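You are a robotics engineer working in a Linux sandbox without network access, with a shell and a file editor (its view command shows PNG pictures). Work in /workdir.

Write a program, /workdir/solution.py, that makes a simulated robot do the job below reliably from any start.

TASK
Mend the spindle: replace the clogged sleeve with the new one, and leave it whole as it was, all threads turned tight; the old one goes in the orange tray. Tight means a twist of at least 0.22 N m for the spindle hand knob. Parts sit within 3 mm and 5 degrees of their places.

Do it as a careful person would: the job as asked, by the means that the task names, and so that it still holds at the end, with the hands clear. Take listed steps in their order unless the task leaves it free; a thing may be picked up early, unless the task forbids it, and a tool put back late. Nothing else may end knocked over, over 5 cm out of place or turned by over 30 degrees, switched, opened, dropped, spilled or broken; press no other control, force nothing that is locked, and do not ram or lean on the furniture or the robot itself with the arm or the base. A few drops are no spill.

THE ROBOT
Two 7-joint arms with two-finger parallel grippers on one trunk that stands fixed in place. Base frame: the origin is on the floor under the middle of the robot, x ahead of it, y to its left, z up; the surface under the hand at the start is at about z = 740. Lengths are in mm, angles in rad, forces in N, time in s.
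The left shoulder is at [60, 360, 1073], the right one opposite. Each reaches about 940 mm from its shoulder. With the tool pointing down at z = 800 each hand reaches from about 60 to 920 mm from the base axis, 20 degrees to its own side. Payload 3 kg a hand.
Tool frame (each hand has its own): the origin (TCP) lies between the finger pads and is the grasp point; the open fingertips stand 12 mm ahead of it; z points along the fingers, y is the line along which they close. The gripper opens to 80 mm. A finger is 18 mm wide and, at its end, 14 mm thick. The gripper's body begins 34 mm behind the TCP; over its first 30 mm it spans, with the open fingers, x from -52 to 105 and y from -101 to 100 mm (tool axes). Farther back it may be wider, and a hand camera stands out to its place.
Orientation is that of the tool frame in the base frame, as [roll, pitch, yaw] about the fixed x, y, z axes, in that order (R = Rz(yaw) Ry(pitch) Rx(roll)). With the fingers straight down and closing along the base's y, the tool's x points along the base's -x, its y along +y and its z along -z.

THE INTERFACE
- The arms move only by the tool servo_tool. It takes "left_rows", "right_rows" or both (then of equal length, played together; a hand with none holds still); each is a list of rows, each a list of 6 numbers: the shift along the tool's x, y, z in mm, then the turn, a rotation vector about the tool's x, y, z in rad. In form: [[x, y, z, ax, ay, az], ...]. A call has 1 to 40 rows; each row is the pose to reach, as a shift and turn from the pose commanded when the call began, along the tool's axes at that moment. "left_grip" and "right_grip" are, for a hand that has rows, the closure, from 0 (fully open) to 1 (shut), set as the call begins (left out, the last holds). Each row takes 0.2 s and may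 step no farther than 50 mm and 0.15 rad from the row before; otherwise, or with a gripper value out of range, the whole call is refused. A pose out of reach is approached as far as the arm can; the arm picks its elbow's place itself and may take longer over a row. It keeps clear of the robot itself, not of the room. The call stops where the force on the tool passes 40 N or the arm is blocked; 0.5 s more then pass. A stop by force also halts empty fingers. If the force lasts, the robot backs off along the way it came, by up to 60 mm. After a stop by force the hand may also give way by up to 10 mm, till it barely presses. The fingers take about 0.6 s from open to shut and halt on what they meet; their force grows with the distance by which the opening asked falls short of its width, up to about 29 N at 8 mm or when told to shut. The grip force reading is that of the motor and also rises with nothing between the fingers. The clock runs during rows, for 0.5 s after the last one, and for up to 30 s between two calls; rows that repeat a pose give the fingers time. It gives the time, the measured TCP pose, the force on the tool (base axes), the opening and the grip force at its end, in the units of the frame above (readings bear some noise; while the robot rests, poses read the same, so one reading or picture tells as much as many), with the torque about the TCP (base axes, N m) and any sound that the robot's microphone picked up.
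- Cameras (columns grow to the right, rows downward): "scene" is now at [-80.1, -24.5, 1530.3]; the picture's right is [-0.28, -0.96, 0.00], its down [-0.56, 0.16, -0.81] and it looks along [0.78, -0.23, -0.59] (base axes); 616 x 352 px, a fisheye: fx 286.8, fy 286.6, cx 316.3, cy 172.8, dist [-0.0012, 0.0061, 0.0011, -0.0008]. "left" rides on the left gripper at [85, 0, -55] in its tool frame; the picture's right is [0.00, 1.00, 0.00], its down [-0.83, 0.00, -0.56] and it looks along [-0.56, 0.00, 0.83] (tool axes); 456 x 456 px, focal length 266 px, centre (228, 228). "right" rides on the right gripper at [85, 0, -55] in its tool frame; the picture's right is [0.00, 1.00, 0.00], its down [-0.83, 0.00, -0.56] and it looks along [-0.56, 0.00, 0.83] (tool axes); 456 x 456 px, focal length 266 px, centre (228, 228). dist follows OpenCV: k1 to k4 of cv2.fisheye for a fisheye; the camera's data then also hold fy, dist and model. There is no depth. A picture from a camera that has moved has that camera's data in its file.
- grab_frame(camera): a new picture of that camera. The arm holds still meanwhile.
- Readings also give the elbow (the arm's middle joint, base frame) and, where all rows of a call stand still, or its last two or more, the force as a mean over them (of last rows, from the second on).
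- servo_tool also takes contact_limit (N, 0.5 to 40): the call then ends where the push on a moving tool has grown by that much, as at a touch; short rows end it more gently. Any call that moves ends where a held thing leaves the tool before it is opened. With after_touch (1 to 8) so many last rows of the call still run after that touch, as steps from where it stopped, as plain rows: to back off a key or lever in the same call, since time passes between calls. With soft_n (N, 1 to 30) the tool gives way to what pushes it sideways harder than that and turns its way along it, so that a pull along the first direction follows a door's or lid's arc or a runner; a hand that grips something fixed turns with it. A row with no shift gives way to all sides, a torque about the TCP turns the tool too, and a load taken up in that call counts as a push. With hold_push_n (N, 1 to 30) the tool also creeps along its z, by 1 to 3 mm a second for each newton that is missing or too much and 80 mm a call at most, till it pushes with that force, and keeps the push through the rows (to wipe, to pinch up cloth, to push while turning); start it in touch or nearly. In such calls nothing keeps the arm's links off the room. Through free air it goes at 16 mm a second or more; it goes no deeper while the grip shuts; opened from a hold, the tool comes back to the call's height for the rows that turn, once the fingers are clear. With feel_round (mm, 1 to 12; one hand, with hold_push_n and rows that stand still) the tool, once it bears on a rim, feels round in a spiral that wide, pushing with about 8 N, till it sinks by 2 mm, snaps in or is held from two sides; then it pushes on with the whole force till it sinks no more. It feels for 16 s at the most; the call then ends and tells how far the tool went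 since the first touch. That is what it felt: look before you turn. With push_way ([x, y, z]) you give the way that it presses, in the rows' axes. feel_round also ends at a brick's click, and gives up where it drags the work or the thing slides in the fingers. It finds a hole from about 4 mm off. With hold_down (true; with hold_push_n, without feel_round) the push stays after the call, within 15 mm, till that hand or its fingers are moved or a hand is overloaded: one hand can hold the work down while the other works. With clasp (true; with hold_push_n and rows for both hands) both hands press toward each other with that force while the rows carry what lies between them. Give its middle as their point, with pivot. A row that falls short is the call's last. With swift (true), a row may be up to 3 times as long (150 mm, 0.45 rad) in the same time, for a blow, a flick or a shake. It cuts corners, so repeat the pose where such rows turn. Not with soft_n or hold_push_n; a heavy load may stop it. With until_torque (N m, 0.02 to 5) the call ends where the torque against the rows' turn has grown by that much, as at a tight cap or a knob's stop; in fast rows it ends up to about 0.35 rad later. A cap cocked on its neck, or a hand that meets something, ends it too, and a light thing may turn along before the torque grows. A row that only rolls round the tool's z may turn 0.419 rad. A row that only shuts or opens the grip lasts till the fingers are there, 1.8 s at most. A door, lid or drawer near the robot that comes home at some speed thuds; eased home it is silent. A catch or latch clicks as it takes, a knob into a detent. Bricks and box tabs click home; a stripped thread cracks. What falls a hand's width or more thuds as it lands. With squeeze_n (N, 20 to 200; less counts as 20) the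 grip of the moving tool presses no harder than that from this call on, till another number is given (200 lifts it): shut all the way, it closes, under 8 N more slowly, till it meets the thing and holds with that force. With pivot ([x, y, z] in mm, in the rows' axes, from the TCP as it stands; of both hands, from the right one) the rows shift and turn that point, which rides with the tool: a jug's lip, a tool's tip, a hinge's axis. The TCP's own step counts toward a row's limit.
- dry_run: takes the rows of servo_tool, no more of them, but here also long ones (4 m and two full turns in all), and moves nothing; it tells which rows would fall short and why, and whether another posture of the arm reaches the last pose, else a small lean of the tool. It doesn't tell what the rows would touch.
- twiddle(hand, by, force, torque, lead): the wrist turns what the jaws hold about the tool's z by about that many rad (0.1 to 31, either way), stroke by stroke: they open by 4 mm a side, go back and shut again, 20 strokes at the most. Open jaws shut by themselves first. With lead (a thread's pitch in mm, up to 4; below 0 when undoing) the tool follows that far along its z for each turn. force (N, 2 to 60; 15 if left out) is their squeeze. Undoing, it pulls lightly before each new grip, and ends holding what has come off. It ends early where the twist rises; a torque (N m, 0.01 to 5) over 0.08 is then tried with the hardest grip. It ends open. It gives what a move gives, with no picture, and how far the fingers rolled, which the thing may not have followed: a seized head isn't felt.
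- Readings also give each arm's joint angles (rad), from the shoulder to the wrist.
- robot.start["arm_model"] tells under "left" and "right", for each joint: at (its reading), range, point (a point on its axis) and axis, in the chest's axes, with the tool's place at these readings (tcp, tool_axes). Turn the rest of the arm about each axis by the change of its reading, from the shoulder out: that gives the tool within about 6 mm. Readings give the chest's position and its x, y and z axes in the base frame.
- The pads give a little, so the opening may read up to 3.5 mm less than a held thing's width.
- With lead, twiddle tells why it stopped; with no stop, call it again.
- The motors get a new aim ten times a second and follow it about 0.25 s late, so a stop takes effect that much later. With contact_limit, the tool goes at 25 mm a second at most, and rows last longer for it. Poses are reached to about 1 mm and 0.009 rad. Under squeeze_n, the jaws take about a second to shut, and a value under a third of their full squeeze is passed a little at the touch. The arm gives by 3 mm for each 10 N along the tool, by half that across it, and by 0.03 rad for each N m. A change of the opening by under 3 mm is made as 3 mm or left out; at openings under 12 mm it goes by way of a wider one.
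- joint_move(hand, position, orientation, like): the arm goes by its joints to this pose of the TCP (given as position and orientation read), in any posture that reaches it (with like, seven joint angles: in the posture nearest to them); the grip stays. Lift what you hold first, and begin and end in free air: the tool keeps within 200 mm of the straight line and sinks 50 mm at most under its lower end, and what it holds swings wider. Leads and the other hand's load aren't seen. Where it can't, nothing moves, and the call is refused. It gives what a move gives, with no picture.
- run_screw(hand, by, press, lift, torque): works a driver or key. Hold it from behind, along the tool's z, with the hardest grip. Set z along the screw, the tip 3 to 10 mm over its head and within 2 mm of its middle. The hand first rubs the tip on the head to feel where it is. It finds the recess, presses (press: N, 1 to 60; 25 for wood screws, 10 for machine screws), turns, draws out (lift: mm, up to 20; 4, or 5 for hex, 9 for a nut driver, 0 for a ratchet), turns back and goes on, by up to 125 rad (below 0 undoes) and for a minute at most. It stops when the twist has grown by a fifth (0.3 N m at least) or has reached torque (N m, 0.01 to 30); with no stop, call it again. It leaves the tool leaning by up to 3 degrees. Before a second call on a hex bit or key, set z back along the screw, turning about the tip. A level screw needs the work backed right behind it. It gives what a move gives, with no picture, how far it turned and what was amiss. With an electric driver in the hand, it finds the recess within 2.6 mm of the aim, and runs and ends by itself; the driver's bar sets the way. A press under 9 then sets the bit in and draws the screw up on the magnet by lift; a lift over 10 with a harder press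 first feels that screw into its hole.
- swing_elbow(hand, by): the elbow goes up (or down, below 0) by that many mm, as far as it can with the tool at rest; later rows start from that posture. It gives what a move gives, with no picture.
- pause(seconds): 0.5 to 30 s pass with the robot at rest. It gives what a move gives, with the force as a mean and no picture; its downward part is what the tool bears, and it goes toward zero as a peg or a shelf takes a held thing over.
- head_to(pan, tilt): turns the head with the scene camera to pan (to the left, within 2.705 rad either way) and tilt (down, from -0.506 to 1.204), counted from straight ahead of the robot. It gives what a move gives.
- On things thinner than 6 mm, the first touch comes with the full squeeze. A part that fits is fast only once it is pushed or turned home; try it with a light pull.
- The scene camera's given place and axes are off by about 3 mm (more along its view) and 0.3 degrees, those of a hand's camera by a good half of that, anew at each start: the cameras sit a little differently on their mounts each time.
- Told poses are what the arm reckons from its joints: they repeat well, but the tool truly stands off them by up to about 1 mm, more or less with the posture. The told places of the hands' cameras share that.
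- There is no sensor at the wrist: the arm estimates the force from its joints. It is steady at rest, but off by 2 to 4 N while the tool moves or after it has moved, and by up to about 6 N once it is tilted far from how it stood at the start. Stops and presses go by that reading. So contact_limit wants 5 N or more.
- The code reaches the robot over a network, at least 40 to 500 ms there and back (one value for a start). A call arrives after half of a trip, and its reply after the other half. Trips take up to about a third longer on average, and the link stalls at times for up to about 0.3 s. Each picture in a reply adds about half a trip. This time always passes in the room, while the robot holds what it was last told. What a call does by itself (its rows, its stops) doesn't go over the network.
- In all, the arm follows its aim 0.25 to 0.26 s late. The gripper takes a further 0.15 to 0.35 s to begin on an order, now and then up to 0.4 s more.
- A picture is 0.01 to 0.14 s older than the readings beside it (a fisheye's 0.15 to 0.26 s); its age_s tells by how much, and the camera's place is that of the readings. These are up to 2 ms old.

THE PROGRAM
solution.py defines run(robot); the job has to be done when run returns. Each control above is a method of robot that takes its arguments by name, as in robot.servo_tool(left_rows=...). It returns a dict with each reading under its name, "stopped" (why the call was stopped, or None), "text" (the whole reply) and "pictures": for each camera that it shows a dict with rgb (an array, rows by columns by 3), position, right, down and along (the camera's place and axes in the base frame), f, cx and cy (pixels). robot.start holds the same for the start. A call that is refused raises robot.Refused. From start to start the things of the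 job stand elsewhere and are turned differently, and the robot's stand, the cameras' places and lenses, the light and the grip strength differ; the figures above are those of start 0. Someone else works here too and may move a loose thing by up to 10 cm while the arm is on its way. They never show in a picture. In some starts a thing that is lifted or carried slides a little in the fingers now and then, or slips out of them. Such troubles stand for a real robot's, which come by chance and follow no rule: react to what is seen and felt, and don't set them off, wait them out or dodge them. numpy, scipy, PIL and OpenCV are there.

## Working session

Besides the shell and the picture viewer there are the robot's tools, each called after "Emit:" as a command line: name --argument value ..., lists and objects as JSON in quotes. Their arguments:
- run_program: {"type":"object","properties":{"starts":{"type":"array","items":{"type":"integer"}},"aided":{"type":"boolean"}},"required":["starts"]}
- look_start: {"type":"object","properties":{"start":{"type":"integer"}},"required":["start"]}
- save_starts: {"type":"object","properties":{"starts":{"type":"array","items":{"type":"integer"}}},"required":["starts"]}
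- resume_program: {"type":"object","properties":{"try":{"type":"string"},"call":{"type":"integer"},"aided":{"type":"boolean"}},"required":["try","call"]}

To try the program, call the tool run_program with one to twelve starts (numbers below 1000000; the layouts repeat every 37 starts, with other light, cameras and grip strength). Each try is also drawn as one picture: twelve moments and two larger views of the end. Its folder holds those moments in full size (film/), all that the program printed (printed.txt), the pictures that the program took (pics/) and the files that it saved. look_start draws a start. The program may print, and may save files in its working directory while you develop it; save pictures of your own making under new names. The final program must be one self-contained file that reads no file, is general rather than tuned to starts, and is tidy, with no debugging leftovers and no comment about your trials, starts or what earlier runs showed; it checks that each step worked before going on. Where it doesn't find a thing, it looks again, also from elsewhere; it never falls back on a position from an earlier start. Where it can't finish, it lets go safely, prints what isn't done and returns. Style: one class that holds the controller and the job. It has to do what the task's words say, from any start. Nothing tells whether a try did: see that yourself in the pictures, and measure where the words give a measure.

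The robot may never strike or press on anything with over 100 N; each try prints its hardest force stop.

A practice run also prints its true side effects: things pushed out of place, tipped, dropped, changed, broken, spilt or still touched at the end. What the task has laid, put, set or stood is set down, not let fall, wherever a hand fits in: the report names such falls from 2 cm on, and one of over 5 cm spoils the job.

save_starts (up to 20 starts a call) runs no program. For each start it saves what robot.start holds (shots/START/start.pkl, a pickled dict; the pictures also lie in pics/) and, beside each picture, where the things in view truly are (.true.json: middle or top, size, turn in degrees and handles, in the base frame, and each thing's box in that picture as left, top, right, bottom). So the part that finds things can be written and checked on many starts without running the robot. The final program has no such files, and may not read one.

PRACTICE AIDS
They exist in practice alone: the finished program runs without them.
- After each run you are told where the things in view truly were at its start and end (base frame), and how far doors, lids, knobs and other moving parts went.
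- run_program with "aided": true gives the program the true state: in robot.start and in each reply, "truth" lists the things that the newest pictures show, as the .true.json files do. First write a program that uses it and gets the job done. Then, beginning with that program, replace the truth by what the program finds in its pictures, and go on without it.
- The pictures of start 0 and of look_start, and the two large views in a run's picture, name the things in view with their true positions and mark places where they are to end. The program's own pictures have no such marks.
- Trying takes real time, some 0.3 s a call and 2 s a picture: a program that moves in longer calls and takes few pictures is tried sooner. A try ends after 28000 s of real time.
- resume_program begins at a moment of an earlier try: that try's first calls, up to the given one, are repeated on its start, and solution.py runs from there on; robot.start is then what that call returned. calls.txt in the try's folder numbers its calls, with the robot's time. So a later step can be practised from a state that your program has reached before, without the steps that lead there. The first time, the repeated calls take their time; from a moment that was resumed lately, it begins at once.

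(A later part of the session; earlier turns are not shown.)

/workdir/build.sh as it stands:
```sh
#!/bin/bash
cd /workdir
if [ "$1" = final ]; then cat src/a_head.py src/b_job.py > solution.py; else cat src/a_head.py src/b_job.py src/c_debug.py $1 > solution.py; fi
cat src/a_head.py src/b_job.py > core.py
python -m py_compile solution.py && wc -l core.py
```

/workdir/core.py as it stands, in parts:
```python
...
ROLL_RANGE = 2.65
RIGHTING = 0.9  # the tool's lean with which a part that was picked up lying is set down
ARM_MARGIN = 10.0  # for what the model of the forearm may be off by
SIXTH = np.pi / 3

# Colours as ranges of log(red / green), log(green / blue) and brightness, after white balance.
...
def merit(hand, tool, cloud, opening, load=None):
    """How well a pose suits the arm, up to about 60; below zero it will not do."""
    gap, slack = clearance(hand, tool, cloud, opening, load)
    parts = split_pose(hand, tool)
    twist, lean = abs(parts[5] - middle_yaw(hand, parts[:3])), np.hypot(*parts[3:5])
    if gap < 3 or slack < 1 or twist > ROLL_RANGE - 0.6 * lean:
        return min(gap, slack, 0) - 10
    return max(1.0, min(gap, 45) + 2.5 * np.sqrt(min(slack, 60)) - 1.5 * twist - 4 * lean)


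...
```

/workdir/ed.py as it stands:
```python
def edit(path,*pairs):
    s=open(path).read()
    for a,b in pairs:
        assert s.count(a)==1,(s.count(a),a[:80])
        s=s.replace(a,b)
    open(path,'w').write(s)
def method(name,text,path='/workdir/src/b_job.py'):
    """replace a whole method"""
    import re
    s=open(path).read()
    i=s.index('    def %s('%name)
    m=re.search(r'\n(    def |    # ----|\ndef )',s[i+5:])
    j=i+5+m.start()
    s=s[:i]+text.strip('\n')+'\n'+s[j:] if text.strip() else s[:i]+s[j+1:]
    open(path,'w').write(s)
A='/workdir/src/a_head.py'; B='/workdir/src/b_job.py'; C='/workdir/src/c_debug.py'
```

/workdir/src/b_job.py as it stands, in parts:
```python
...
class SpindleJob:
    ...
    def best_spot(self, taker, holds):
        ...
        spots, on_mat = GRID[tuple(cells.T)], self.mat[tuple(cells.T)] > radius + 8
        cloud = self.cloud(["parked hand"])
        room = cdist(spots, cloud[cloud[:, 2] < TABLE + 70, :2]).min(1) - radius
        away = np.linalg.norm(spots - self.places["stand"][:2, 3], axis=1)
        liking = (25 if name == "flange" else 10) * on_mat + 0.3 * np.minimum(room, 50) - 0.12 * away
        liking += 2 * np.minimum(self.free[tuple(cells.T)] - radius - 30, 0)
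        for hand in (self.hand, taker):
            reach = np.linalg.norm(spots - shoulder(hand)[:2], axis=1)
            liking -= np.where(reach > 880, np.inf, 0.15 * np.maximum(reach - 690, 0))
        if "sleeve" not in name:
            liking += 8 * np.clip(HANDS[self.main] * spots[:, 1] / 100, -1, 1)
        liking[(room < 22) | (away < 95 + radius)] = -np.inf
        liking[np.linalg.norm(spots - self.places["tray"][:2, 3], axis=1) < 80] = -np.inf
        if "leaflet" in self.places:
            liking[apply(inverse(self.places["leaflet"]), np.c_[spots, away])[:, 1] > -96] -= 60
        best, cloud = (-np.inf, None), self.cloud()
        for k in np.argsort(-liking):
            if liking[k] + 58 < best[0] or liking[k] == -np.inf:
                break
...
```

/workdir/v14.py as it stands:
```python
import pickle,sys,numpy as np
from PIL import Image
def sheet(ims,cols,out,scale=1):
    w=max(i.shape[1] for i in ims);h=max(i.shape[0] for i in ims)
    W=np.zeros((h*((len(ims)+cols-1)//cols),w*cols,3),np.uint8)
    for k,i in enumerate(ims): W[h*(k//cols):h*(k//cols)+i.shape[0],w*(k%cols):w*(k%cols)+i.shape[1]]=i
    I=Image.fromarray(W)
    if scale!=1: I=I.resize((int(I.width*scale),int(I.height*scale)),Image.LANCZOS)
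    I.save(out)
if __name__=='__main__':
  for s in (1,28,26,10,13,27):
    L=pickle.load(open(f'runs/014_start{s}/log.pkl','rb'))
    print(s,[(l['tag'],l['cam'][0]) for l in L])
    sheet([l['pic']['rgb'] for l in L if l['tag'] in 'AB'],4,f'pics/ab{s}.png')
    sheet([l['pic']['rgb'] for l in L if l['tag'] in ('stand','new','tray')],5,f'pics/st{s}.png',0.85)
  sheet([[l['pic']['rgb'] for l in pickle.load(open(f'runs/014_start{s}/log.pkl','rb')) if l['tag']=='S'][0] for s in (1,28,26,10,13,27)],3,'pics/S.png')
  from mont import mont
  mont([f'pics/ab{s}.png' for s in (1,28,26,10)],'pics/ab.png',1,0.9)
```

```bash
cd /workdir && grep -n -i -B12 -A6 "fell short" runs/028_start134/log.txt | cut -c1-330 | head -70; grep -n "stand e" runs/028_start134/log.txt | sed 's/.*#\([0-9]*\) look.* stand e\(\[[^]]*\]\) tilt\S* yaw\([^;]*\).*/\1 \2 \3/' | awk 'NR%6==0' | head -50; cat t8.py
```

```text
769-        #306 look right  stand e[0.3 0.1 0. ] tilt0 yaw165.0; new sleeve e[-2.   2.1  0.3] tilt90 yaw-150.0; knob e[ 0.1 -0.6  0.4] tilt180 yaw-122.0;
770-        > sight_load view 
771-          fit ['new sleeve'] q 0.76 [-0.05  0.08  0.43  0.    0.    0.  ] 
772-        < sight_load (0.90,T[-40.4   1.4  10.7][ 0.96 -0.   -0.27])
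773-      < check_load False
774-      > best_spot left [1 holds] 
775-      < best_spot T[ 340. -270.  740.][0. 0. 1.]
776-      > travel T[ 345.6 -268.7  818.4][ 0.78  0.   -0.62] 
777-        #307 t497 r 13r  [721.1, -99.7, 1093.1] tw 0.94 F [-0.7, -1.8, -1.0] Tz -0.03 w 49.1 15.3  
778-        #308 t501 r 17r  [384.3, -250.9, 1092.8] tw 1.93 F [-0.4, 0.0, -0.5] Tz -0.04 w 49.1 14.9  right hand out of reach, approached as far as the arm can: row 16 (row 16: joint 4 at its end (1 is at the shoulder); short by 18.0 mm and 0.07 rad)
779-        #309 t502 r swing_elbow {'hand': 'right', 'by': 180.24126614425882} [384.3, -251.1, 1092.9] tw 1.93 F [0.1, -0.2, -0.3] Tz 0.0 w 49.1 15.2  right hand out of reach, approached as far as the arm can: row 1
780-        #310 t503 r 12r  [384.4, -250.8, 1088.4] tw 1.92 F [0.8, 0.1, -0.5] Tz 0.01 w 49.1 13.8  right hand out of reach, approached as far as the arm can: row 1 (row 1: joint 2, 4 at its end (1 is at the shoulder); short by 18.0 mm and 0.017 rad)
781:      ! travel RuntimeError('the arm fell short')
782:    ! put_aside RuntimeError('the arm fell short')
783:  ! fetch RuntimeError('the arm fell short')
784:! mount RuntimeError('the arm fell short')
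785-> recover new sleeve 
786-  > back_off 
787-    > comes_free 
788-      #311 t504 r 1r  [384.3, -250.9, 1090.1] tw 1.93 F [0.4, 0.7, 0.0] Tz -0.05 w 49.1 14.9  
789-      #312 t505 r 1r  [384.3, -251.3, 1092.2] tw 1.93 F [1.2, 0.7, 0.0] Tz -0.06 w 49.1 15.2  
790-    < comes_free True
35 [ 1.9 -0.7  0. ] 168.0
55 [ 0.3 -0.5  0. ] 168.0
107 [ 0.4 -0.7  0. ] 168.0
148 [0.3 0.3 0. ] 168.0
172 [3.7 0.2 0. ] 165.0
191 [ 0.2 -0.2  0. ] 165.0
212 [-0.2  0.2  0. ] 165.0
237 [-0.2 -0.5  0. ] 165.0
264 [0.3 0.1 0. ] 165.0
290 [0.3 0.1 0. ] 165.0
314 [0.3 0.1 0. ] 165.0
337 [-0.1  0.1  0. ] 165.0
353 [-0.1  0.1  0. ] 165.0
374 [-0.   0.1  0. ] 165.0
392 [-0.   0.1  0. ] 165.0
418 [-0.   0.1  0. ] 165.0
434 [0.2 0.3 0. ] 165.0
459 [0.2 0.3 0. ] 165.0
480 [0.1 0.  0. ] 165.0
495 [0.2 0.1 0. ] 165.0
525 [0.2 0.1 0. ] 165.0
550 [0.2 0.1 0. ] 165.0
576 [ 0.2 -0.3  0. ] 165.0
622 [-0.1 -0.8  0. ] 165.0
from rv import *
import time,sys
ims=[]; seen=set()
for d in sorted(sum([glob.glob(f'runs/{r}_start*') for r in sys.argv[1:]],[]),key=lambda d:int(d.split('start')[1])%37):
    s=int(d.split('start')[1])
    if s%37 in seen: continue
    V=load(d[5:8],s); ks=sorted(V)
    if len(ks)<40: continue
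    seen.add(s%37)
    vs=[job_of(V[k])[1] for k in ks[:5]]; J=job_of(V[ks[0]])[0]; J.survey=lambda st:vs; J.places={}; J.stack=["old sleeve","flange","collar","knob"]
    t0=time.time(); J.find_things(); stand=J.places['stand']
    first=next(v for v in V.values() if v['held']=='knob'); J.hand=J.main=first['cam']; J.places['new sleeve']=first['places']['new sleeve']
    out='%2d %s st%s'%(s%37,J.main[0],stand[:2,3].astype(int))
    im=np.dstack([(J.free>0)*150,(J.free>0)*150+(J.mat>0)*80,(J.free>0)*150]).astype(np.uint8); im=cv2.resize(im,None,fx=2,fy=2,interpolation=0)
    def dot(p,c,r): cv2.circle(im,(int((p[1]+700)/2.5),int((p[0]-200)/2.5)),r,c,-1)
    for p in J.cloud(): dot(p,(0,0,255),0)
    try:
      for n in('knob','collar','flange','old sleeve'):
        m,g,_=J.best_grip(J.main,n,J.places[n],EXACT[n],['stand',*J.stack]); J.stack.remove(n); J.held=n; J.grip=g
        tk,holds=(J.main,EXACT[n]) if n!='old sleeve' else J.tray_plan()
        if n=='old sleeve' and tk==J.main: J.places.pop(n); continue
        P=J.best_spot(tk,holds); J.places[n]=P; out+=' | %s %2.0f>%2.0f r%.0f'%(n[:3],m,merit(J.main,J.tool_for(P),J.cloud([n]),wide_for(n)),np.linalg.norm(P[:2,3]-shoulder(J.main)[:2])); dot(P[:2,3],{'k':(0,0,0),'c':(255,255,0),'f':(255,255,255),'o':(255,128,0)}[n[0]],int(SHAPES[n]['radius']/2.5))
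      J.places.pop('old sleeve',0); n='new sleeve'; J.held=None
      dd=J.best_grip(J.main,n,J.places[n],EXACT[n])[0]; m,h=J.best_hand(n,LOOSE[n])
      out+=' | new %2.0f %s%2.0f'%(dd,h[0],m)
      if not dd>np.clip(m-10,0,25):
        J.hand=h; J.held=n; J.grip=J.best_grip(h,n,J.places[n],LOOSE[n])[1]; P=J.best_spot(J.main,EXACT[n]); out+=' relay %2.0f,%2.0f'%(merit(h,J.tool_for(P),J.cloud([n]),74),J.best_grip(J.main,n,P,EXACT[n])[0]); dot(P[:2,3],(255,0,0),10)
    except RuntimeError as e: out+=' !'+str(e)
    print(out,'%.0fs'%(time.time()-t0)); cv2.putText(im,str(s%37),(65,20),0,.7,(255,0,255),2); ims.append(im[:330,60:500])
sheet(ims,6,'pics/o.png',0.62)
```

```bash
cd /workdir && awk '/#148 /{f=1} /#173 /{f=0} f' runs/028_start134/log.txt | grep -v "fit \[" | cut -c1-200 | head -70
```

```text
      #148 look left  stand e[0.3 0.3 0. ] tilt0 yaw168.0; new sleeve e[3.6 1.6 0.8] tilt0 yaw90.0;
      > travel T[ 675.8  185.8 1040. ][ 0.  0. -1.] 
        #149 t256 l 3r {'left_grip': 0.0} [675.9, 185.6, 1040.1] tw 0.28 F [-1.3, 0.4, -0.9] Tz 0.1 w 79.7 0.0  
      #150 look left  stand e[0.3 0.3 0. ] tilt0 yaw168.0; new sleeve e[3.6 1.6 0.8] tilt0 yaw90.0;
    < views_of (view,view)
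    > likely_places knob (view,view) 3 arr 
    < likely_places [1 holds]
    > locate knob [575. 105. 740.] 
      > views_of [575. 105. 740.] 
        > travel T[575. 150. 910.][ 0.  0. -1.] 
          #151 t261 l 18r {'left_grip': 0.0} [574.7, 149.5, 910.1] tw -1.97 F [-0.3, 0.4, -0.7] Tz 0.23 w 79.7 0.1  
        #152 look left  stand e[0.3 0.3 0. ] tilt0 yaw168.0; new sleeve e[3.6 1.6 0.8] tilt0 yaw90.0;
        > travel T[575.  60. 910.][ 0.  0. -1.] 
          #153 t262 l 3r {'left_grip': 0.0} [575.1, 59.5, 910.7] tw -1.82 F [0.9, 1.0, -0.1] Tz 0.11 w 79.7 0.1  
        #154 look left  stand e[0.3 0.3 0. ] tilt0 yaw168.0; new sleeve e[3.6 1.6 0.8] tilt0 yaw90.0;
      < views_of (view,view)
    < locate True
> remove knob 
> remove collar 
  > take left collar [1 holds] 
    > grasp left collar [1 holds] 
      > travel T[731.3  43.3 885. ][ 0.  0. -1.] 
        #155 t268 l 16r {'left_grip': 0.0} [731.2, 42.9, 910.1] tw 0.16 F [0.0, -0.4, -0.3] Tz -0.07 w 79.7 0.1  
        #156 t269 l 1r {'left_grip': 0.0} [731.9, 43.1, 884.4] tw 0.15 F [-0.1, 0.9, -0.5] Tz 0.12 w 79.7 0.0  
      #157 look left  stand e[0.3 0.3 0. ] tilt0 yaw168.0; new sleeve e[3.6 1.6 0.8] tilt0 yaw90.0; knob e[ 0.1 -0.6  0.4] tilt180 yaw-122.0;
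      > sight_spindle view 
      < sight_spindle 0.39
      > sight_mounted collar view 
      < sight_mounted 0.10
      #158 t271 l 1r {'left_grip': 0.4375} [731.7, 42.9, 873.2] tw 0.16 F [-0.7, 0.3, -0.6] Tz 0.14 w 44.8 0.0  
      #159 t273 l 5r {'contact_limit': 9} [731.7, 43.2, 848.2] tw 0.16 F [0.5, 0.7, 0.6] Tz 0.21 w 44.8 0.0  
      #160 t274 l 1r  [731.7, 43.0, 848.4] tw 0.16 F [0.6, 0.9, 0.6] Tz 0.21 w 44.8 0.0  
      #161 t274 l 1r  [731.7, 42.8, 848.5] tw 0.15 F [0.5, 0.4, -0.4] Tz 0.21 w 44.8 0.0  
      #162 t275 l 1r  [731.8, 42.8, 847.5] tw 0.15 F [0.7, -0.6, -0.5] Tz 0.19 w 44.8 0.0  
      #163 t276 l 1r  [731.7, 44.2, 848.1] tw 0.15 F [0.4, 0.7, -0.1] Tz 0.2 w 44.8 0.0  
      #164 t277 l 1r  [731.5, 42.6, 848.6] tw 0.15 F [0.1, 1.2, -0.5] Tz 0.25 w 44.8 0.0  
      #165 t279 l 1r {'squeeze_n': 200, 'left_grip': 1.0} [731.5, 42.9, 848.5] tw 0.15 F [0.2, 0.9, -0.4] Tz 0.22 w 21.1 31.3  
      > measure_grip collar True 
        #166 look left  stand e[0.7 0.2 0. ] tilt0 yaw168.0; new sleeve e[3.6 1.6 0.8] tilt0 yaw90.0; collar e[ 0.6 -0.2 -0.5] tilt0 yaw169.0; knob e[ 0.1 -0.6  0.4] tilt180 yaw-122.0;
    #167 t282 l 8r  [731.9, 43.6, 885.6] tw 0.15 F [0.8, 0.3, 0.4] Tz 0.13 w 0.0 22.3 STOP stopped in row 8 (left hand): the held thing left the tool; the commanded pose is now the measured one 
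    #168 t283 l pause {'seconds': 0.8} [731.9, 43.7, 885.7] tw 0.15 F [0.3, -0.2, 0.6] Tz 0.09 w 0.0 22.4  
  ! take RuntimeError('the collar left the fingers')
! remove RuntimeError('the collar left the fingers')
> recover collar 
  > back_off 
    #169 t284 l 1r {'left_grip': np.float64(0.75)} [731.9, 43.6, 885.7] tw 0.15 F [0.2, -0.1, 0.7] Tz 0.09 w 20.0 0.2  
    #170 t286 l 4r  [731.8, 43.2, 916.0] tw 0.15 F [0.9, 0.7, -0.3] Tz 0.04 w 20.0 0.0  
  > find_spindle collar 
    > view_spindle 190 0.80 
      > travel T[731.7  43.2 930. ][ 0.  0. -1.] 
        #171 t288 l 5r {'left_grip': 0.0} [731.0, 42.1, 930.8] tw 0.80 F [0.2, 0.8, -0.7] Tz 0.02 w 79.7 0.0  
      #172 look left  stand e[3.7 0.2 0. ] tilt0 yaw165.0; old sleeve e[3.7 0.2 0.5] tilt0 yaw165.0; new sleeve e[3.6 1.6 0.8] tilt0 yaw90.0; flange e[ 3.7  0.2 -0.4] tilt0 yaw165.0; collar e[ 3.7 -0.
    < view_spindle view
    > sight_spindle view 20 collar 
    < sight_spindle 3.67
  < find_spindle view
  > sight_mounted collar view {'anywhere': True}
  < sight_mounted 0.09
> remove collar 
  > take left collar [1 holds] 
    > grasp left collar [1 holds] 
      > travel T[728.1  43.4 885. ][ 0.  0. -1.] 
```

```bash
cd /workdir && python - <<'E'
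from ed import *
edit(A,("""    if gap < 3 or slack < 1 or twist > ROLL_RANGE - 0.6 * lean:""","""    if gap < 3 or not 1 < slack < ELBOW_SHUT or twist > ROLL_RANGE - 0.6 * lean:"""),
("""ARM_MARGIN = 10.0  # for what the model of the forearm may be off by
""","""ARM_MARGIN = 10.0  # for what the model of the forearm may be off by
ELBOW_SHUT = 495.0  # the reach left over when the elbow is bent as far as it goes
"""))
edit(B,("""            liking -= np.where(reach > 880, np.inf, 0.15 * np.maximum(reach - 690, 0))
""","""            liking -= np.where(reach > 880, np.inf, 0.15 * np.maximum(reach - 690, 0))
            liking -= 0.3 * np.maximum(420 - reach, 0)
"""))
E
./build.sh && timeout 560 python t8.py 026 023 022 021 2>&1 | tail -40
```

```text
1700 core.py
 0 l st[760 165] | kno 64>62 r680 | col 64>49 r594 | fla 64>32 r604 | new -10 r67 relay 64,57 3s
 1 r st[800 -50] | kno 50>32 r693 | col 50>57 r690 | fla 50>58 r602 | old 20>23 r760 | new 62 r65 3s
 2 r st[595 -50] | kno 64>60 r498 | col 64>58 r438 | fla 64>59 r531 | new -44 l67 relay 64,61 2s
 3 r st[755 -25] | kno 59>59 r622 | col 60>60 r537 | fla 60>57 r669 | new -118 l67 relay 63,61 2s
 4 l st[470  85] | kno 64>59 r626 | col 64>58 r469 | fla 64>58 r554 | new 61 l67 2s
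 5 r st[ 745 -110] | kno 64>57 r713 | col 64>38 r633 | fla 64>61 r694 | old 61>51 r641 | new 63 r67 3s
 6 l st[735   5] | kno 61>44 r632 | col 62>36 r708 | fla 62>61 r581 | new -52 r69 relay 37,36 5s
 7 l st[750 105] | kno 64>56 r643 | col 64>43 r730 | fla 64>36 r673 | new 59 r67 3s
 9 r st[700 -60] | kno 64>43 r569 | col 64>50 r750 | fla 64>48 r738 | old 61>32 r827 | new 63 r67 3s
Traceback (most recent call last):
  File "/workdir/t8.py", line 7, in <module>
    V=load(d[5:8],s); ks=sorted(V)
  File "/workdir/rv.py", line 16, in load
    assert len(files)==len(L['views']),(len(files),len(L['views']))
           ^^^^^^^^^^^^^^^^^^^^^^^^^^^
AssertionError: (1, 0)
```

```bash
cd /workdir && ./build.sh final && awk 'length>120{print FILENAME": "FNR": "length}' solution.py; python - <<'E'
import ast,re,collections
src=open('/workdir/solution.py').read()
t=ast.parse(src)
names=[n.name for n in ast.walk(t) if isinstance(n,ast.FunctionDef)]
names+=[x.id for n in t.body if isinstance(n,ast.Assign) for tg in n.targets for x in ast.walk(tg) if isinstance(x,ast.Name)]
for n in names:
    c=len(re.findall(r'\b'+n+r'\b',src))
    if c<2: print('unused',n)
for f in ast.walk(t):
    if isinstance(f,ast.FunctionDef):
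        loads={x.id for x in ast.walk(f) if isinstance(x,ast.Name) and isinstance(x.ctx,ast.Load)}
        stores={x.id for x in ast.walk(f) if isinstance(x,ast.Name) and isinstance(x.ctx,ast.Store)}|{a.arg for a in f.args.args}
        u=stores-loads-{'_','self'}
        if u: print(f.name,u)
for c in ['teal','print','mat','red','orange','dark','white','metal','tan','brass']: print(c,src.count('"%s"'%c),end='; ')
E
grep -n -i -E "truth|open\(|pickle|start [0-9]|trial run|debug" solution.py
```

```text
1700 core.py
unused __init__
match_pattern {'score'}
teal 3; print 3; mat 3; red 2; orange 5; dark 3; white 3; metal 2; tan 2; brass 2; 
```

Emit:
run_program --starts '[136,137,138,139,140,141,142,143,144,145,146,147]' --aided false

```text
start 136: the program ran to its end; ended at 660 s after 436 calls; force stops 0; side effects: none; picture: runs/029_start136/film.png
truly, at the start (base frame, mm): sanding spindle stand middle [699.0, 199.0, 800.0], turned 61.0 degrees; new sleeve middle [635.0, -190.0, 774.0], turned -88.0 degrees; top flange middle [699.0, 199.0, 827.0], turned 61.0 degrees; brass spacing collar middle [699.0, 199.0, 842.0], turned 61.0 degrees; spindle hand knob middle [699.0, 199.0, 863.0], turned 61.0 degrees; clogged sleeve middle [699.0, 199.0, 791.0], turned 61.0 degrees; scrap tray top [763.0, 446.0, 744.0], turned 87.0 degrees; spindle leaflet middle [451.0, 212.0, 873.0], turned 86.0 degrees; blue cloth middle [377.0, 558.0, 759.0], its own corners [[423.0, 511.0, 741.0], [466.0, 582.0, 759.0], [284.0, 601.0, 741.0], [287.0, 457.0, 741.0]], 27% lying open; sleeve board middle [685.0, -131.0, 745.0], turned 90.0 degrees
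truly, at the end (base frame, mm): sanding spindle stand middle [699.0, 199.0, 800.0], turned 60.0 degrees; new sleeve middle [699.0, 198.0, 791.0], turned 30.0 degrees; top flange middle [699.0, 199.0, 827.0], turned 77.0 degrees; spindle hand knob middle [699.0, 199.0, 863.0], turned -82.0 degrees; clogged sleeve middle [765.0, 449.0, 771.0], turned 55.0 degrees; scrap tray top [763.0, 446.0, 744.0], turned 87.0 degrees; blue cloth middle [377.0, 558.0, 759.0], its own corners [[423.0, 511.0, 741.0], [466.0, 582.0, 759.0], [284.0, 601.0, 741.0], [287.0, 457.0, 741.0]], 27% lying open
Trouble: the collar is not where it was.
The new sleeve is on, the knob is tight and the old sleeve is in the tray.

start 137: the program ran to its end; ended at 825 s after 464 calls; force stops 0; side effects: none; picture: runs/029_start137/film.png
truly, at the start (base frame, mm): sanding spindle stand middle [812.0, 119.0, 800.0], turned 136.0 degrees; new sleeve middle [729.0, -174.0, 773.0], turned 77.0 degrees; top flange middle [812.0, 119.0, 827.0], turned 136.0 degrees; brass spacing collar middle [812.0, 119.0, 842.0], turned 136.0 degrees; spindle hand knob middle [812.0, 119.0, 863.0], turned 136.0 degrees; clogged sleeve middle [812.0, 119.0, 791.0], turned 136.0 degrees; scrap tray top [820.0, 364.0, 744.0], turned 91.0 degrees; spindle leaflet middle [515.0, 105.0, 873.0], turned 95.0 degrees; sleeve board middle [791.0, -233.0, 745.0], turned 96.0 degrees; blue cloth middle [477.0, 458.0, 759.0], its own corners [[523.0, 411.0, 741.0], [566.0, 482.0, 759.0], [384.0, 501.0, 741.0], [387.0, 357.0, 741.0]], 27% lying open
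truly, at the end (base frame, mm): sanding spindle stand middle [812.0, 118.0, 800.0], turned 136.0 degrees; new sleeve middle [812.0, 119.0, 791.0], turned -166.0 degrees; top flange middle [812.0, 119.0, 827.0], turned 150.0 degrees; spindle hand knob middle [812.0, 118.0, 863.0], turned -23.0 degrees; clogged sleeve middle [820.0, 360.0, 771.0], turned 150.0 degrees; scrap tray top [820.0, 364.0, 744.0], turned 91.0 degrees; blue cloth middle [477.0, 458.0, 759.0], its own corners [[523.0, 411.0, 741.0], [566.0, 482.0, 759.0], [384.0, 501.0, 741.0], [387.0, 357.0, 741.0]], 27% lying open
Trouble: the new sleeve is not where it was.
The new sleeve is on, the knob is tight and the old sleeve is in the tray.

start 138: the program ran to its end; ended at 656 s after 426 calls; force stops 0; side effects: none; picture: runs/029_start138/film.png
truly, at the start (base frame, mm): sanding spindle stand middle [605.0, -36.0, 800.0], turned -60.0 degrees; new sleeve middle [722.0, 319.0, 774.0], turned 155.0 degrees; top flange middle [605.0, -36.0, 827.0], turned -60.0 degrees; brass spacing collar middle [605.0, -36.0, 842.0], turned -60.0 degrees; spindle hand knob middle [605.0, -36.0, 863.0], turned -60.0 degrees; clogged sleeve middle [605.0, -36.0, 791.0], turned -60.0 degrees; scrap tray top [572.0, -270.0, 744.0], turned -88.0 degrees; sleeve board middle [650.0, 290.0, 745.0], turned -90.0 degrees; orange tray middle [572.0, -270.0, 757.0], turned -88.0 degrees; spindle leaflet middle [886.0, 94.0, 873.0], turned -91.0 degrees
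truly, at the end (base frame, mm): sanding spindle stand middle [605.0, -36.0, 800.0], turned -60.0 degrees; new sleeve middle [605.0, -36.0, 791.0], turned 98.0 degrees; top flange middle [605.0, -35.0, 827.0], turned -60.0 degrees; brass spacing collar middle [605.0, -35.0, 842.0], turned -63.0 degrees; spindle hand knob middle [605.0, -36.0, 863.0], turned 112.0 degrees; clogged sleeve middle [575.0, -270.0, 771.0], turned -60.0 degrees; scrap tray top [572.0, -270.0, 744.0], turned -88.0 degrees
The new sleeve is on, the knob is tight and the old sleeve is in the tray.

start 139: the program ran to its end; ended at 423 s after 247 calls; force stops 0; side effects: none; picture: runs/029_start139/film.png
truly, at the start (base frame, mm): sanding spindle stand middle [791.0, 30.0, 800.0], turned 103.0 degrees; new sleeve middle [680.0, -148.0, 775.0], turned -169.0 degrees; top flange middle [791.0, 30.0, 827.0], turned 103.0 degrees; brass spacing collar middle [791.0, 30.0, 842.0], turned 103.0 degrees; spindle hand knob middle [791.0, 30.0, 863.0], turned 103.0 degrees; clogged sleeve middle [791.0, 30.0, 791.0], turned 103.0 degrees; scrap tray top [762.0, 410.0, 744.0], turned 79.0 degrees; spindle leaflet middle [538.0, 172.0, 873.0], turned 94.0 degrees; sleeve board middle [748.0, -133.0, 745.0], turned 93.0 degrees; orange tray middle [762.0, 410.0, 757.0], turned 79.0 degrees; blue cloth middle [427.0, 558.0, 759.0], its own corners [[473.0, 511.0, 741.0], [516.0, 582.0, 759.0], [334.0, 601.0, 741.0], [337.0, 457.0, 741.0]], 27% lying open
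truly, at the end (base frame, mm): sanding spindle stand middle [791.0, 30.0, 800.0], turned 103.0 degrees; new sleeve middle [680.0, -148.0, 775.0], turned -169.0 degrees; brass spacing collar middle [741.0, 270.0, 747.0], turned -124.0 degrees; spindle hand knob middle [750.0, 190.0, 753.0], turned 120.0 degrees; clogged sleeve middle [791.0, 30.0, 791.0], turned 103.0 degrees; scrap tray top [762.0, 410.0, 744.0], turned 79.0 degrees; blue cloth middle [427.0, 558.0, 759.0], its own corners [[473.0, 511.0, 741.0], [516.0, 582.0, 759.0], [334.0, 601.0, 741.0], [337.0, 457.0, 741.0]], 27% lying open
Trouble: the old sleeve cannot be reached.
Trouble: the old sleeve cannot be reached.
Trouble: the old sleeve cannot be reached.
Trouble: the old sleeve cannot be reached.
Trouble: the old sleeve cannot be reached.
Trouble: the old sleeve cannot be reached.
Trouble: the old sleeve cannot be reached.
Trouble: the old sleeve cannot be reached.
Trouble: the old sleeve cannot be reached.
Stopping: the old sleeve could not be dealt with. Not done: scrap old sleeve, mount new sleeve, mount flange, mount collar, fasten knob, confirm scrapped old sleeve

start 140: the program ran to its end; ended at 717 s after 504 calls; force stops 0; side effects: none; picture: runs/029_start140/film.png
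truly, at the start (base frame, mm): sanding spindle stand middle [609.0, 81.0, 800.0], turned -145.0 degrees; new sleeve middle [725.0, 321.0, 774.0], turned -100.0 degrees; top flange middle [609.0, 81.0, 827.0], turned -145.0 degrees; brass spacing collar middle [609.0, 81.0, 842.0], turned -145.0 degrees; spindle hand knob middle [609.0, 81.0, 863.0], turned -145.0 degrees; clogged sleeve middle [609.0, 81.0, 791.0], turned -145.0 degrees; scrap tray top [613.0, -289.0, 744.0], turned -84.0 degrees; orange tray middle [613.0, -289.0, 757.0], turned -84.0 degrees; sleeve board middle [650.0, 290.0, 745.0], turned -90.0 degrees
truly, at the end (base frame, mm): sanding spindle stand middle [608.0, 81.0, 800.0], turned -146.0 degrees; new sleeve middle [609.0, 82.0, 791.0], turned -71.0 degrees; top flange middle [609.0, 82.0, 827.0], turned -164.0 degrees; brass spacing collar middle [608.0, 81.0, 842.0], turned -170.0 degrees; spindle hand knob middle [608.0, 81.0, 863.0], turned 24.0 degrees; clogged sleeve middle [621.0, -285.0, 771.0], turned 120.0 degrees; scrap tray top [613.0, -289.0, 744.0], turned -84.0 degrees
Trouble: the old sleeve left the fingers.
Trouble: the old sleeve left the fingers.
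The new sleeve is on, the knob is tight and the old sleeve is in the tray.

start 141: the program ran to its end; ended at 730 s after 417 calls; force stops 0; side effects: none; picture: runs/029_start141/film.png
truly, at the start (base frame, mm): sanding spindle stand middle [617.0, -69.0, 800.0], turned -128.0 degrees; new sleeve middle [701.0, 223.0, 778.0], turned -88.0 degrees; top flange middle [617.0, -69.0, 827.0], turned -128.0 degrees; brass spacing collar middle [617.0, -69.0, 842.0], turned -128.0 degrees; spindle hand knob middle [617.0, -69.0, 863.0], turned -128.0 degrees; clogged sleeve middle [617.0, -69.0, 791.0], turned -128.0 degrees; scrap tray top [679.0, -276.0, 744.0], turned -74.0 degrees; orange tray middle [679.0, -276.0, 757.0], turned -74.0 degrees; sleeve board middle [701.0, 223.0, 745.0], turned -88.0 degrees
truly, at the end (base frame, mm): sanding spindle stand middle [617.0, -69.0, 800.0], turned -129.0 degrees; new sleeve middle [616.0, -69.0, 791.0], turned 136.0 degrees; top flange middle [617.0, -68.0, 827.0], turned -121.0 degrees; spindle hand knob middle [617.0, -69.0, 863.0], turned 47.0 degrees; clogged sleeve middle [681.0, -279.0, 771.0], turned -160.0 degrees; scrap tray top [679.0, -276.0, 744.0], turned -74.0 degrees
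The new sleeve is on, the knob is tight and the old sleeve is in the tray.

start 142: the program ran to its end; ended at 820 s after 548 calls; force stops 0; side effects: none; picture: runs/029_start142/film.png
truly, at the start (base frame, mm): sanding spindle stand middle [757.0, 71.0, 800.0], turned 64.0 degrees; new sleeve middle [723.0, -262.0, 778.0], turned 87.0 degrees; top flange middle [757.0, 71.0, 827.0], turned 64.0 degrees; brass spacing collar middle [757.0, 71.0, 842.0], turned 64.0 degrees; spindle hand knob middle [757.0, 71.0, 863.0], turned 64.0 degrees; clogged sleeve middle [757.0, 71.0, 791.0], turned 64.0 degrees; scrap tray top [796.0, 282.0, 744.0], turned 121.0 degrees; spindle leaflet middle [507.0, -2.0, 873.0], turned 85.0 degrees; blue cloth middle [427.0, 408.0, 759.0], its own corners [[473.0, 361.0, 741.0], [516.0, 432.0, 759.0], [334.0, 451.0, 741.0], [337.0, 307.0, 741.0]], 27% lying open; sleeve board middle [723.0, -262.0, 745.0], turned 87.0 degrees; orange tray middle [796.0, 282.0, 757.0], turned 121.0 degrees
truly, at the end (base frame, mm): sanding spindle stand middle [756.0, 71.0, 800.0], turned 64.0 degrees; new sleeve middle [756.0, 71.0, 791.0], turned -169.0 degrees; top flange middle [756.0, 71.0, 827.0], turned -2.0 degrees; spindle hand knob middle [756.0, 71.0, 863.0], turned -89.0 degrees; clogged sleeve middle [800.0, 286.0, 771.0], turned -95.0 degrees; scrap tray top [796.0, 282.0, 744.0], turned 121.0 degrees; blue cloth middle [427.0, 408.0, 759.0], its own corners [[473.0, 361.0, 741.0], [516.0, 432.0, 759.0], [334.0, 451.0, 741.0], [337.0, 307.0, 741.0]], 27% lying open
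Trouble: the new sleeve left the fingers.
Trouble: the flange is not where it was.
Trouble: the knob left the fingers.
The new sleeve is on, the knob is tight and the old sleeve is in the tray.

start 143: the program ran to its end; ended at 588 s after 419 calls; force stops 0; side effects: none; picture: runs/029_start143/film.png
truly, at the start (base frame, mm): sanding spindle stand middle [755.0, 66.0, 800.0], turned 95.0 degrees; new sleeve middle [630.0, -267.0, 773.0], turned -10.0 degrees; top flange middle [755.0, 66.0, 827.0], turned 95.0 degrees; brass spacing collar middle [755.0, 66.0, 842.0], turned 95.0 degrees; spindle hand knob middle [755.0, 66.0, 863.0], turned 95.0 degrees; clogged sleeve middle [755.0, 66.0, 791.0], turned 95.0 degrees; scrap tray top [724.0, 348.0, 744.0], turned 96.0 degrees; sleeve board middle [693.0, -214.0, 745.0], turned 82.0 degrees; spindle leaflet middle [432.0, 56.0, 873.0], turned 79.0 degrees; orange tray middle [724.0, 348.0, 757.0], turned 96.0 degrees; blue cloth middle [377.0, 458.0, 759.0], its own corners [[423.0, 411.0, 741.0], [466.0, 482.0, 759.0], [284.0, 501.0, 741.0], [287.0, 357.0, 741.0]], 27% lying open
truly, at the end (base frame, mm): sanding spindle stand middle [754.0, 66.0, 800.0], turned 94.0 degrees; new sleeve middle [755.0, 65.0, 791.0], turned 141.0 degrees; top flange middle [755.0, 65.0, 827.0], turned 47.0 degrees; spindle hand knob middle [754.0, 66.0, 863.0], turned -92.0 degrees; clogged sleeve middle [730.0, 344.0, 771.0], turned 155.0 degrees; scrap tray top [724.0, 348.0, 744.0], turned 96.0 degrees; blue cloth middle [377.0, 458.0, 759.0], its own corners [[423.0, 411.0, 741.0], [466.0, 482.0, 759.0], [284.0, 501.0, 741.0], [287.0, 357.0, 741.0]], 27% lying open
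The new sleeve is on, the knob is tight and the old sleeve is in the tray.

start 144: the program ran to its end; ended at 660 s after 436 calls; force stops 0; side effects: none; picture: runs/029_start144/film.png
truly, at the start (base frame, mm): sanding spindle stand middle [768.0, -15.0, 800.0], turned 70.0 degrees; new sleeve middle [628.0, -347.0, 774.0], turned 167.0 degrees; top flange middle [768.0, -15.0, 827.0], turned 70.0 degrees; brass spacing collar middle [768.0, -15.0, 842.0], turned 70.0 degrees; spindle hand knob middle [768.0, -15.0, 863.0], turned 70.0 degrees; clogged sleeve middle [768.0, -15.0, 791.0], turned 70.0 degrees; scrap tray top [768.0, 225.0, 744.0], turned 88.0 degrees; spindle leaflet middle [446.0, -40.0, 873.0], turned 82.0 degrees; orange tray middle [768.0, 225.0, 757.0], turned 88.0 degrees; sleeve board middle [700.0, -340.0, 745.0], turned 90.0 degrees; blue cloth middle [377.0, 358.0, 759.0], its own corners [[423.0, 311.0, 741.0], [466.0, 382.0, 759.0], [284.0, 401.0, 741.0], [287.0, 257.0, 741.0]], 27% lying open
truly, at the end (base frame, mm): sanding spindle stand middle [768.0, -15.0, 800.0], turned 70.0 degrees; new sleeve middle [768.0, -15.0, 791.0], turned -87.0 degrees; top flange middle [768.0, -15.0, 827.0], turned 78.0 degrees; spindle hand knob middle [768.0, -15.0, 863.0], turned -73.0 degrees; clogged sleeve middle [771.0, 224.0, 771.0], turned 145.0 degrees; scrap tray top [768.0, 225.0, 744.0], turned 88.0 degrees; blue cloth middle [377.0, 358.0, 759.0], its own corners [[423.0, 311.0, 741.0], [466.0, 382.0, 759.0], [284.0, 401.0, 741.0], [287.0, 257.0, 741.0]], 27% lying open
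The new sleeve is on, the knob is tight and the old sleeve is in the tray.

start 145: the program ran to its end; ended at 697 s after 423 calls; force stops 0; side effects: none; picture: runs/029_start145/film.png
truly, at the start (base frame, mm): sanding spindle stand middle [686.0, -41.0, 800.0], turned 71.0 degrees; new sleeve middle [634.0, -313.0, 778.0], turned -137.0 degrees; top flange middle [686.0, -41.0, 827.0], turned 71.0 degrees; brass spacing collar middle [686.0, -41.0, 842.0], turned 71.0 degrees; spindle hand knob middle [686.0, -41.0, 863.0], turned 71.0 degrees; clogged sleeve middle [686.0, -41.0, 791.0], turned 71.0 degrees; scrap tray top [720.0, 202.0, 744.0], turned 104.0 degrees; spindle leaflet middle [443.0, -207.0, 873.0], turned 79.0 degrees; sleeve board middle [687.0, -329.0, 745.0], turned 92.0 degrees; orange tray middle [720.0, 202.0, 757.0], turned 104.0 degrees
truly, at the end (base frame, mm): sanding spindle stand middle [686.0, -41.0, 800.0], turned 71.0 degrees; new sleeve middle [686.0, -41.0, 791.0], turned 118.0 degrees; top flange middle [687.0, -40.0, 827.0], turned -16.0 degrees; spindle hand knob middle [686.0, -41.0, 863.0], turned -69.0 degrees; clogged sleeve middle [729.0, 201.0, 771.0], turned 100.0 degrees; scrap tray top [720.0, 202.0, 744.0], turned 104.0 degrees; blue cloth middle [377.0, 358.0, 759.0], its own corners [[423.0, 311.0, 741.0], [466.0, 382.0, 759.0], [284.0, 401.0, 741.0], [287.0, 257.0, 741.0]], 27% lying open
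The new sleeve is on, the knob is tight and the old sleeve is in the tray.

start 146: the program ran to its end; ended at 602 s after 431 calls; force stops 1, the hardest at 40 N; side effects: none; picture: runs/029_start146/film.png
truly, at the start (base frame, mm): sanding spindle stand middle [693.0, 62.0, 800.0], turned 151.0 degrees; new sleeve middle [646.0, -187.0, 778.0], turned 160.0 degrees; top flange middle [693.0, 62.0, 827.0], turned 151.0 degrees; brass spacing collar middle [693.0, 62.0, 842.0], turned 151.0 degrees; spindle hand knob middle [693.0, 62.0, 863.0], turned 151.0 degrees; clogged sleeve middle [693.0, 62.0, 791.0], turned 151.0 degrees; scrap tray top [765.0, 326.0, 744.0], turned 77.0 degrees; spindle leaflet middle [432.0, 180.0, 873.0], turned 92.0 degrees; sleeve board middle [696.0, -185.0, 745.0], turned 86.0 degrees; blue cloth middle [377.0, 508.0, 759.0], its own corners [[423.0, 461.0, 741.0], [466.0, 532.0, 759.0], [284.0, 551.0, 741.0], [287.0, 407.0, 741.0]], 27% lying open; orange tray middle [765.0, 326.0, 757.0], turned 77.0 degrees
truly, at the end (base frame, mm): sanding spindle stand middle [693.0, 62.0, 800.0], turned 150.0 degrees; new sleeve middle [693.0, 62.0, 791.0], turned 84.0 degrees; top flange middle [693.0, 62.0, 827.0], turned 166.0 degrees; spindle hand knob middle [693.0, 62.0, 863.0], turned -38.0 degrees; clogged sleeve middle [771.0, 326.0, 771.0], turned 160.0 degrees; scrap tray top [765.0, 326.0, 744.0], turned 77.0 degrees; blue cloth middle [377.0, 508.0, 759.0], its own corners [[423.0, 461.0, 741.0], [466.0, 532.0, 759.0], [284.0, 551.0, 741.0], [287.0, 407.0, 741.0]], 27% lying open
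Trouble: the flange left the fingers.
The new sleeve is on, the knob is tight and the old sleeve is in the tray.

start 147: the program ran to its end; ended at 672 s after 427 calls; force stops 0; side effects: none; picture: runs/029_start147/film.png
truly, at the start (base frame, mm): sanding spindle stand middle [630.0, 76.0, 800.0], turned -89.0 degrees; new sleeve middle [700.0, 240.0, 778.0], turned -90.0 degrees; top flange middle [630.0, 76.0, 827.0], turned -89.0 degrees; brass spacing collar middle [630.0, 76.0, 842.0], turned -89.0 degrees; spindle hand knob middle [630.0, 76.0, 863.0], turned -89.0 degrees; clogged sleeve middle [630.0, 76.0, 791.0], turned -89.0 degrees; scrap tray top [645.0, -289.0, 744.0], turned -101.0 degrees; sleeve board middle [700.0, 240.0, 745.0], turned -90.0 degrees; orange tray middle [645.0, -289.0, 757.0], turned -101.0 degrees
truly, at the end (base frame, mm): sanding spindle stand middle [629.0, 76.0, 800.0], turned -89.0 degrees; new sleeve middle [629.0, 76.0, 791.0], turned -45.0 degrees; top flange middle [630.0, 76.0, 827.0], turned -76.0 degrees; brass spacing collar middle [630.0, 76.0, 842.0], turned -109.0 degrees; spindle hand knob middle [629.0, 76.0, 863.0], turned 86.0 degrees; clogged sleeve middle [644.0, -291.0, 771.0], turned -130.0 degrees; scrap tray top [645.0, -289.0, 744.0], turned -101.0 degrees
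Trouble: the knob left the fingers.
The new sleeve is on, the knob is tight and the old sleeve is in the tray.
```

View /workdir/runs/029_start139/film.png

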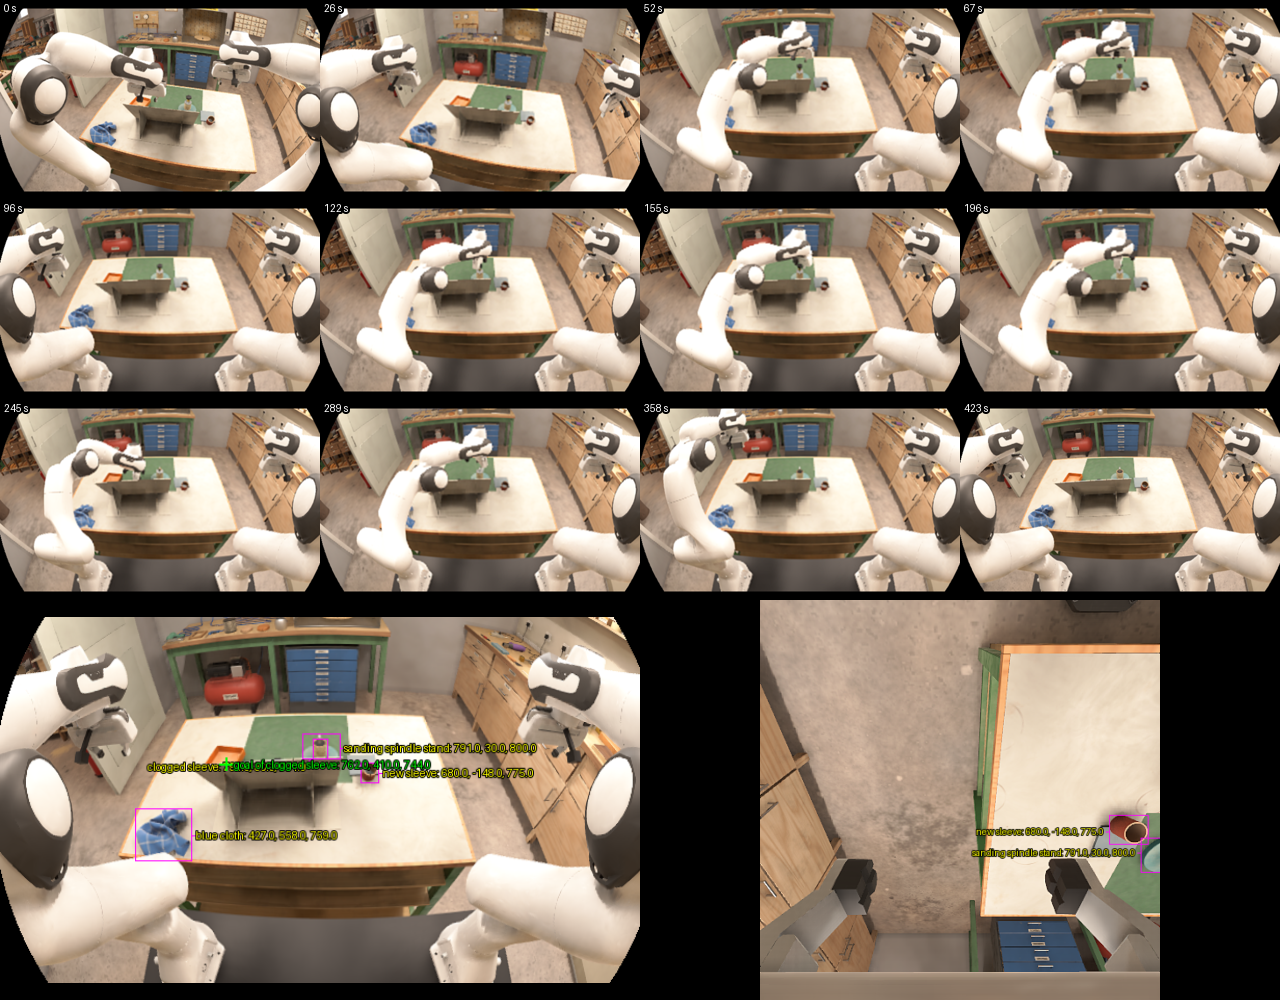

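```bash
cd /workdir; ls runs/029_start139 runs/029_start146; grep -n -i -B8 -A6 "40 N\|passed\|blocked" runs/029_start146/calls.txt | cut -c1-260 | head -60; head -5 runs/029_start146/calls.txt | cut -c1-300
```

```text
runs/029_start139:
calls.txt
film
film.png
pics
printed.txt
solution.py

runs/029_start146:
calls.txt
film
film.png
pics
printed.txt
solution.py
1 1.3 s servo_tool
2 2.2 s servo_tool
3 4.2 s servo_tool
4 5.0 s servo_tool
5 6.0 s servo_tool
```

```bash
cd /workdir && cat rv.py; ls runs/029_start139/pics | head -20; ls -d runs/*start{28,65,102,139} 2>/dev/null; grep -n -v -E "servo_tool$|grab_frame$" runs/029_start146/calls.txt | head -20
```

```text
import sys,glob,json,pickle,numpy as np,cv2
from PIL import Image
import core
from core import *
from v14 import sheet
np.set_printoptions(precision=2,suppress=True,linewidth=200)
TN={'stand':'sanding spindle stand','old sleeve':'clogged sleeve','new sleeve':'new sleeve','flange':'top flange','collar':'brass spacing collar','knob':'spindle hand knob','tray':'orange tray','leaflet':'spindle leaflet'}
class Fake:
    Refused=KeyError
    def __init__(s,st,pic): s.start=st; s.pic=pic
    def grab_frame(s,camera): return {'pictures':{camera:s.pic}}
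def load(run,start):
    d=f'runs/{run}_start{start}'
    L=pickle.load(open(d+'/log.pkl','rb'))
    files=sorted([f for f in glob.glob(d+'/pics/*.png') if not f.split('/')[-1].startswith('000')],key=lambda f:int(f.split('/')[-1].split('_')[0]))
    assert len(files)==len(L['views']),(len(files),len(L['views']))
    for v,f in zip(L['views'],files): v['file']=f; v['tag']=f'{run}/{start}#{v["n"]}'
    return {v['n']:v for v in L['views']}
def job_of(v):
    j=json.load(open(v['file'][:-3]+'json')); pic=dict(j); pic['rgb']=np.array(Image.open(v['file']).convert('RGB'))
    st={}
    for h in HANDS:
        st[h+'_position']=v['tool'][:3,3]; st[h+'_orientation']=Rotation.from_matrix(v['tool'][:3,:3]).as_euler('xyz'); st[h+'_grip_width']=v['w']
    J=SpindleJob(Fake(st,pic)); J.hand=v['cam'] if v['cam'] in HANDS else 'left'
    J.mounts[v['cam']]=v['mount']; J.whites[v['cam']]=v['white']; J.places=dict(v['places']); J.stack=list(v['stack']); J.held=v['held']; J.grip=v['grip']
    return J,J.look(v['cam'],v['at_load'])
def overlay(view,bodies,others=(),k=2,size=220,centre=None):
    P,N=visible_edges(view,bodies,others); uv=project(view,P)
    im=(255*(np.clip(view['image'],0,255)/255)**0.7*(0.6+0.4*view['open'][...,None])).astype(np.uint8)
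    im=cv2.resize(im,None,fx=k,fy=k,interpolation=cv2.INTER_CUBIC)
    for u in uv: cv2.circle(im,tuple(np.round((u+0.5)*k-0.5).astype(int)),1,(255,0,255),-1)
    c=(uv.min(0)+uv.max(0))/2 if len(uv) else np.array([228,228])
    c=np.clip(c.astype(int),size//2,np.array(view['open'].shape[::-1])-size//2)
    return im[(c[1]-size//2)*k:(c[1]+size//2)*k,(c[0]-size//2)*k:(c[0]+size//2)*k]
000_left.json
000_left.png
000_right.json
000_right.png
000_scene.json
000_scene.png
010_right.json
010_right.png
014_right.json
014_right.png
019_left.json
019_left.png
023_left.json
023_left.png
028_scene.json
028_scene.png
031_left.json
031_left.png
033_left.json
033_left.png
runs/014_start28
runs/019_start28
runs/029_start139
21:21 40.0 s head_to
34:34 57.5 s swing_elbow
171:171 252.0 s pause
349:349 466.8 s pause
407:407 575.7 s pause
```

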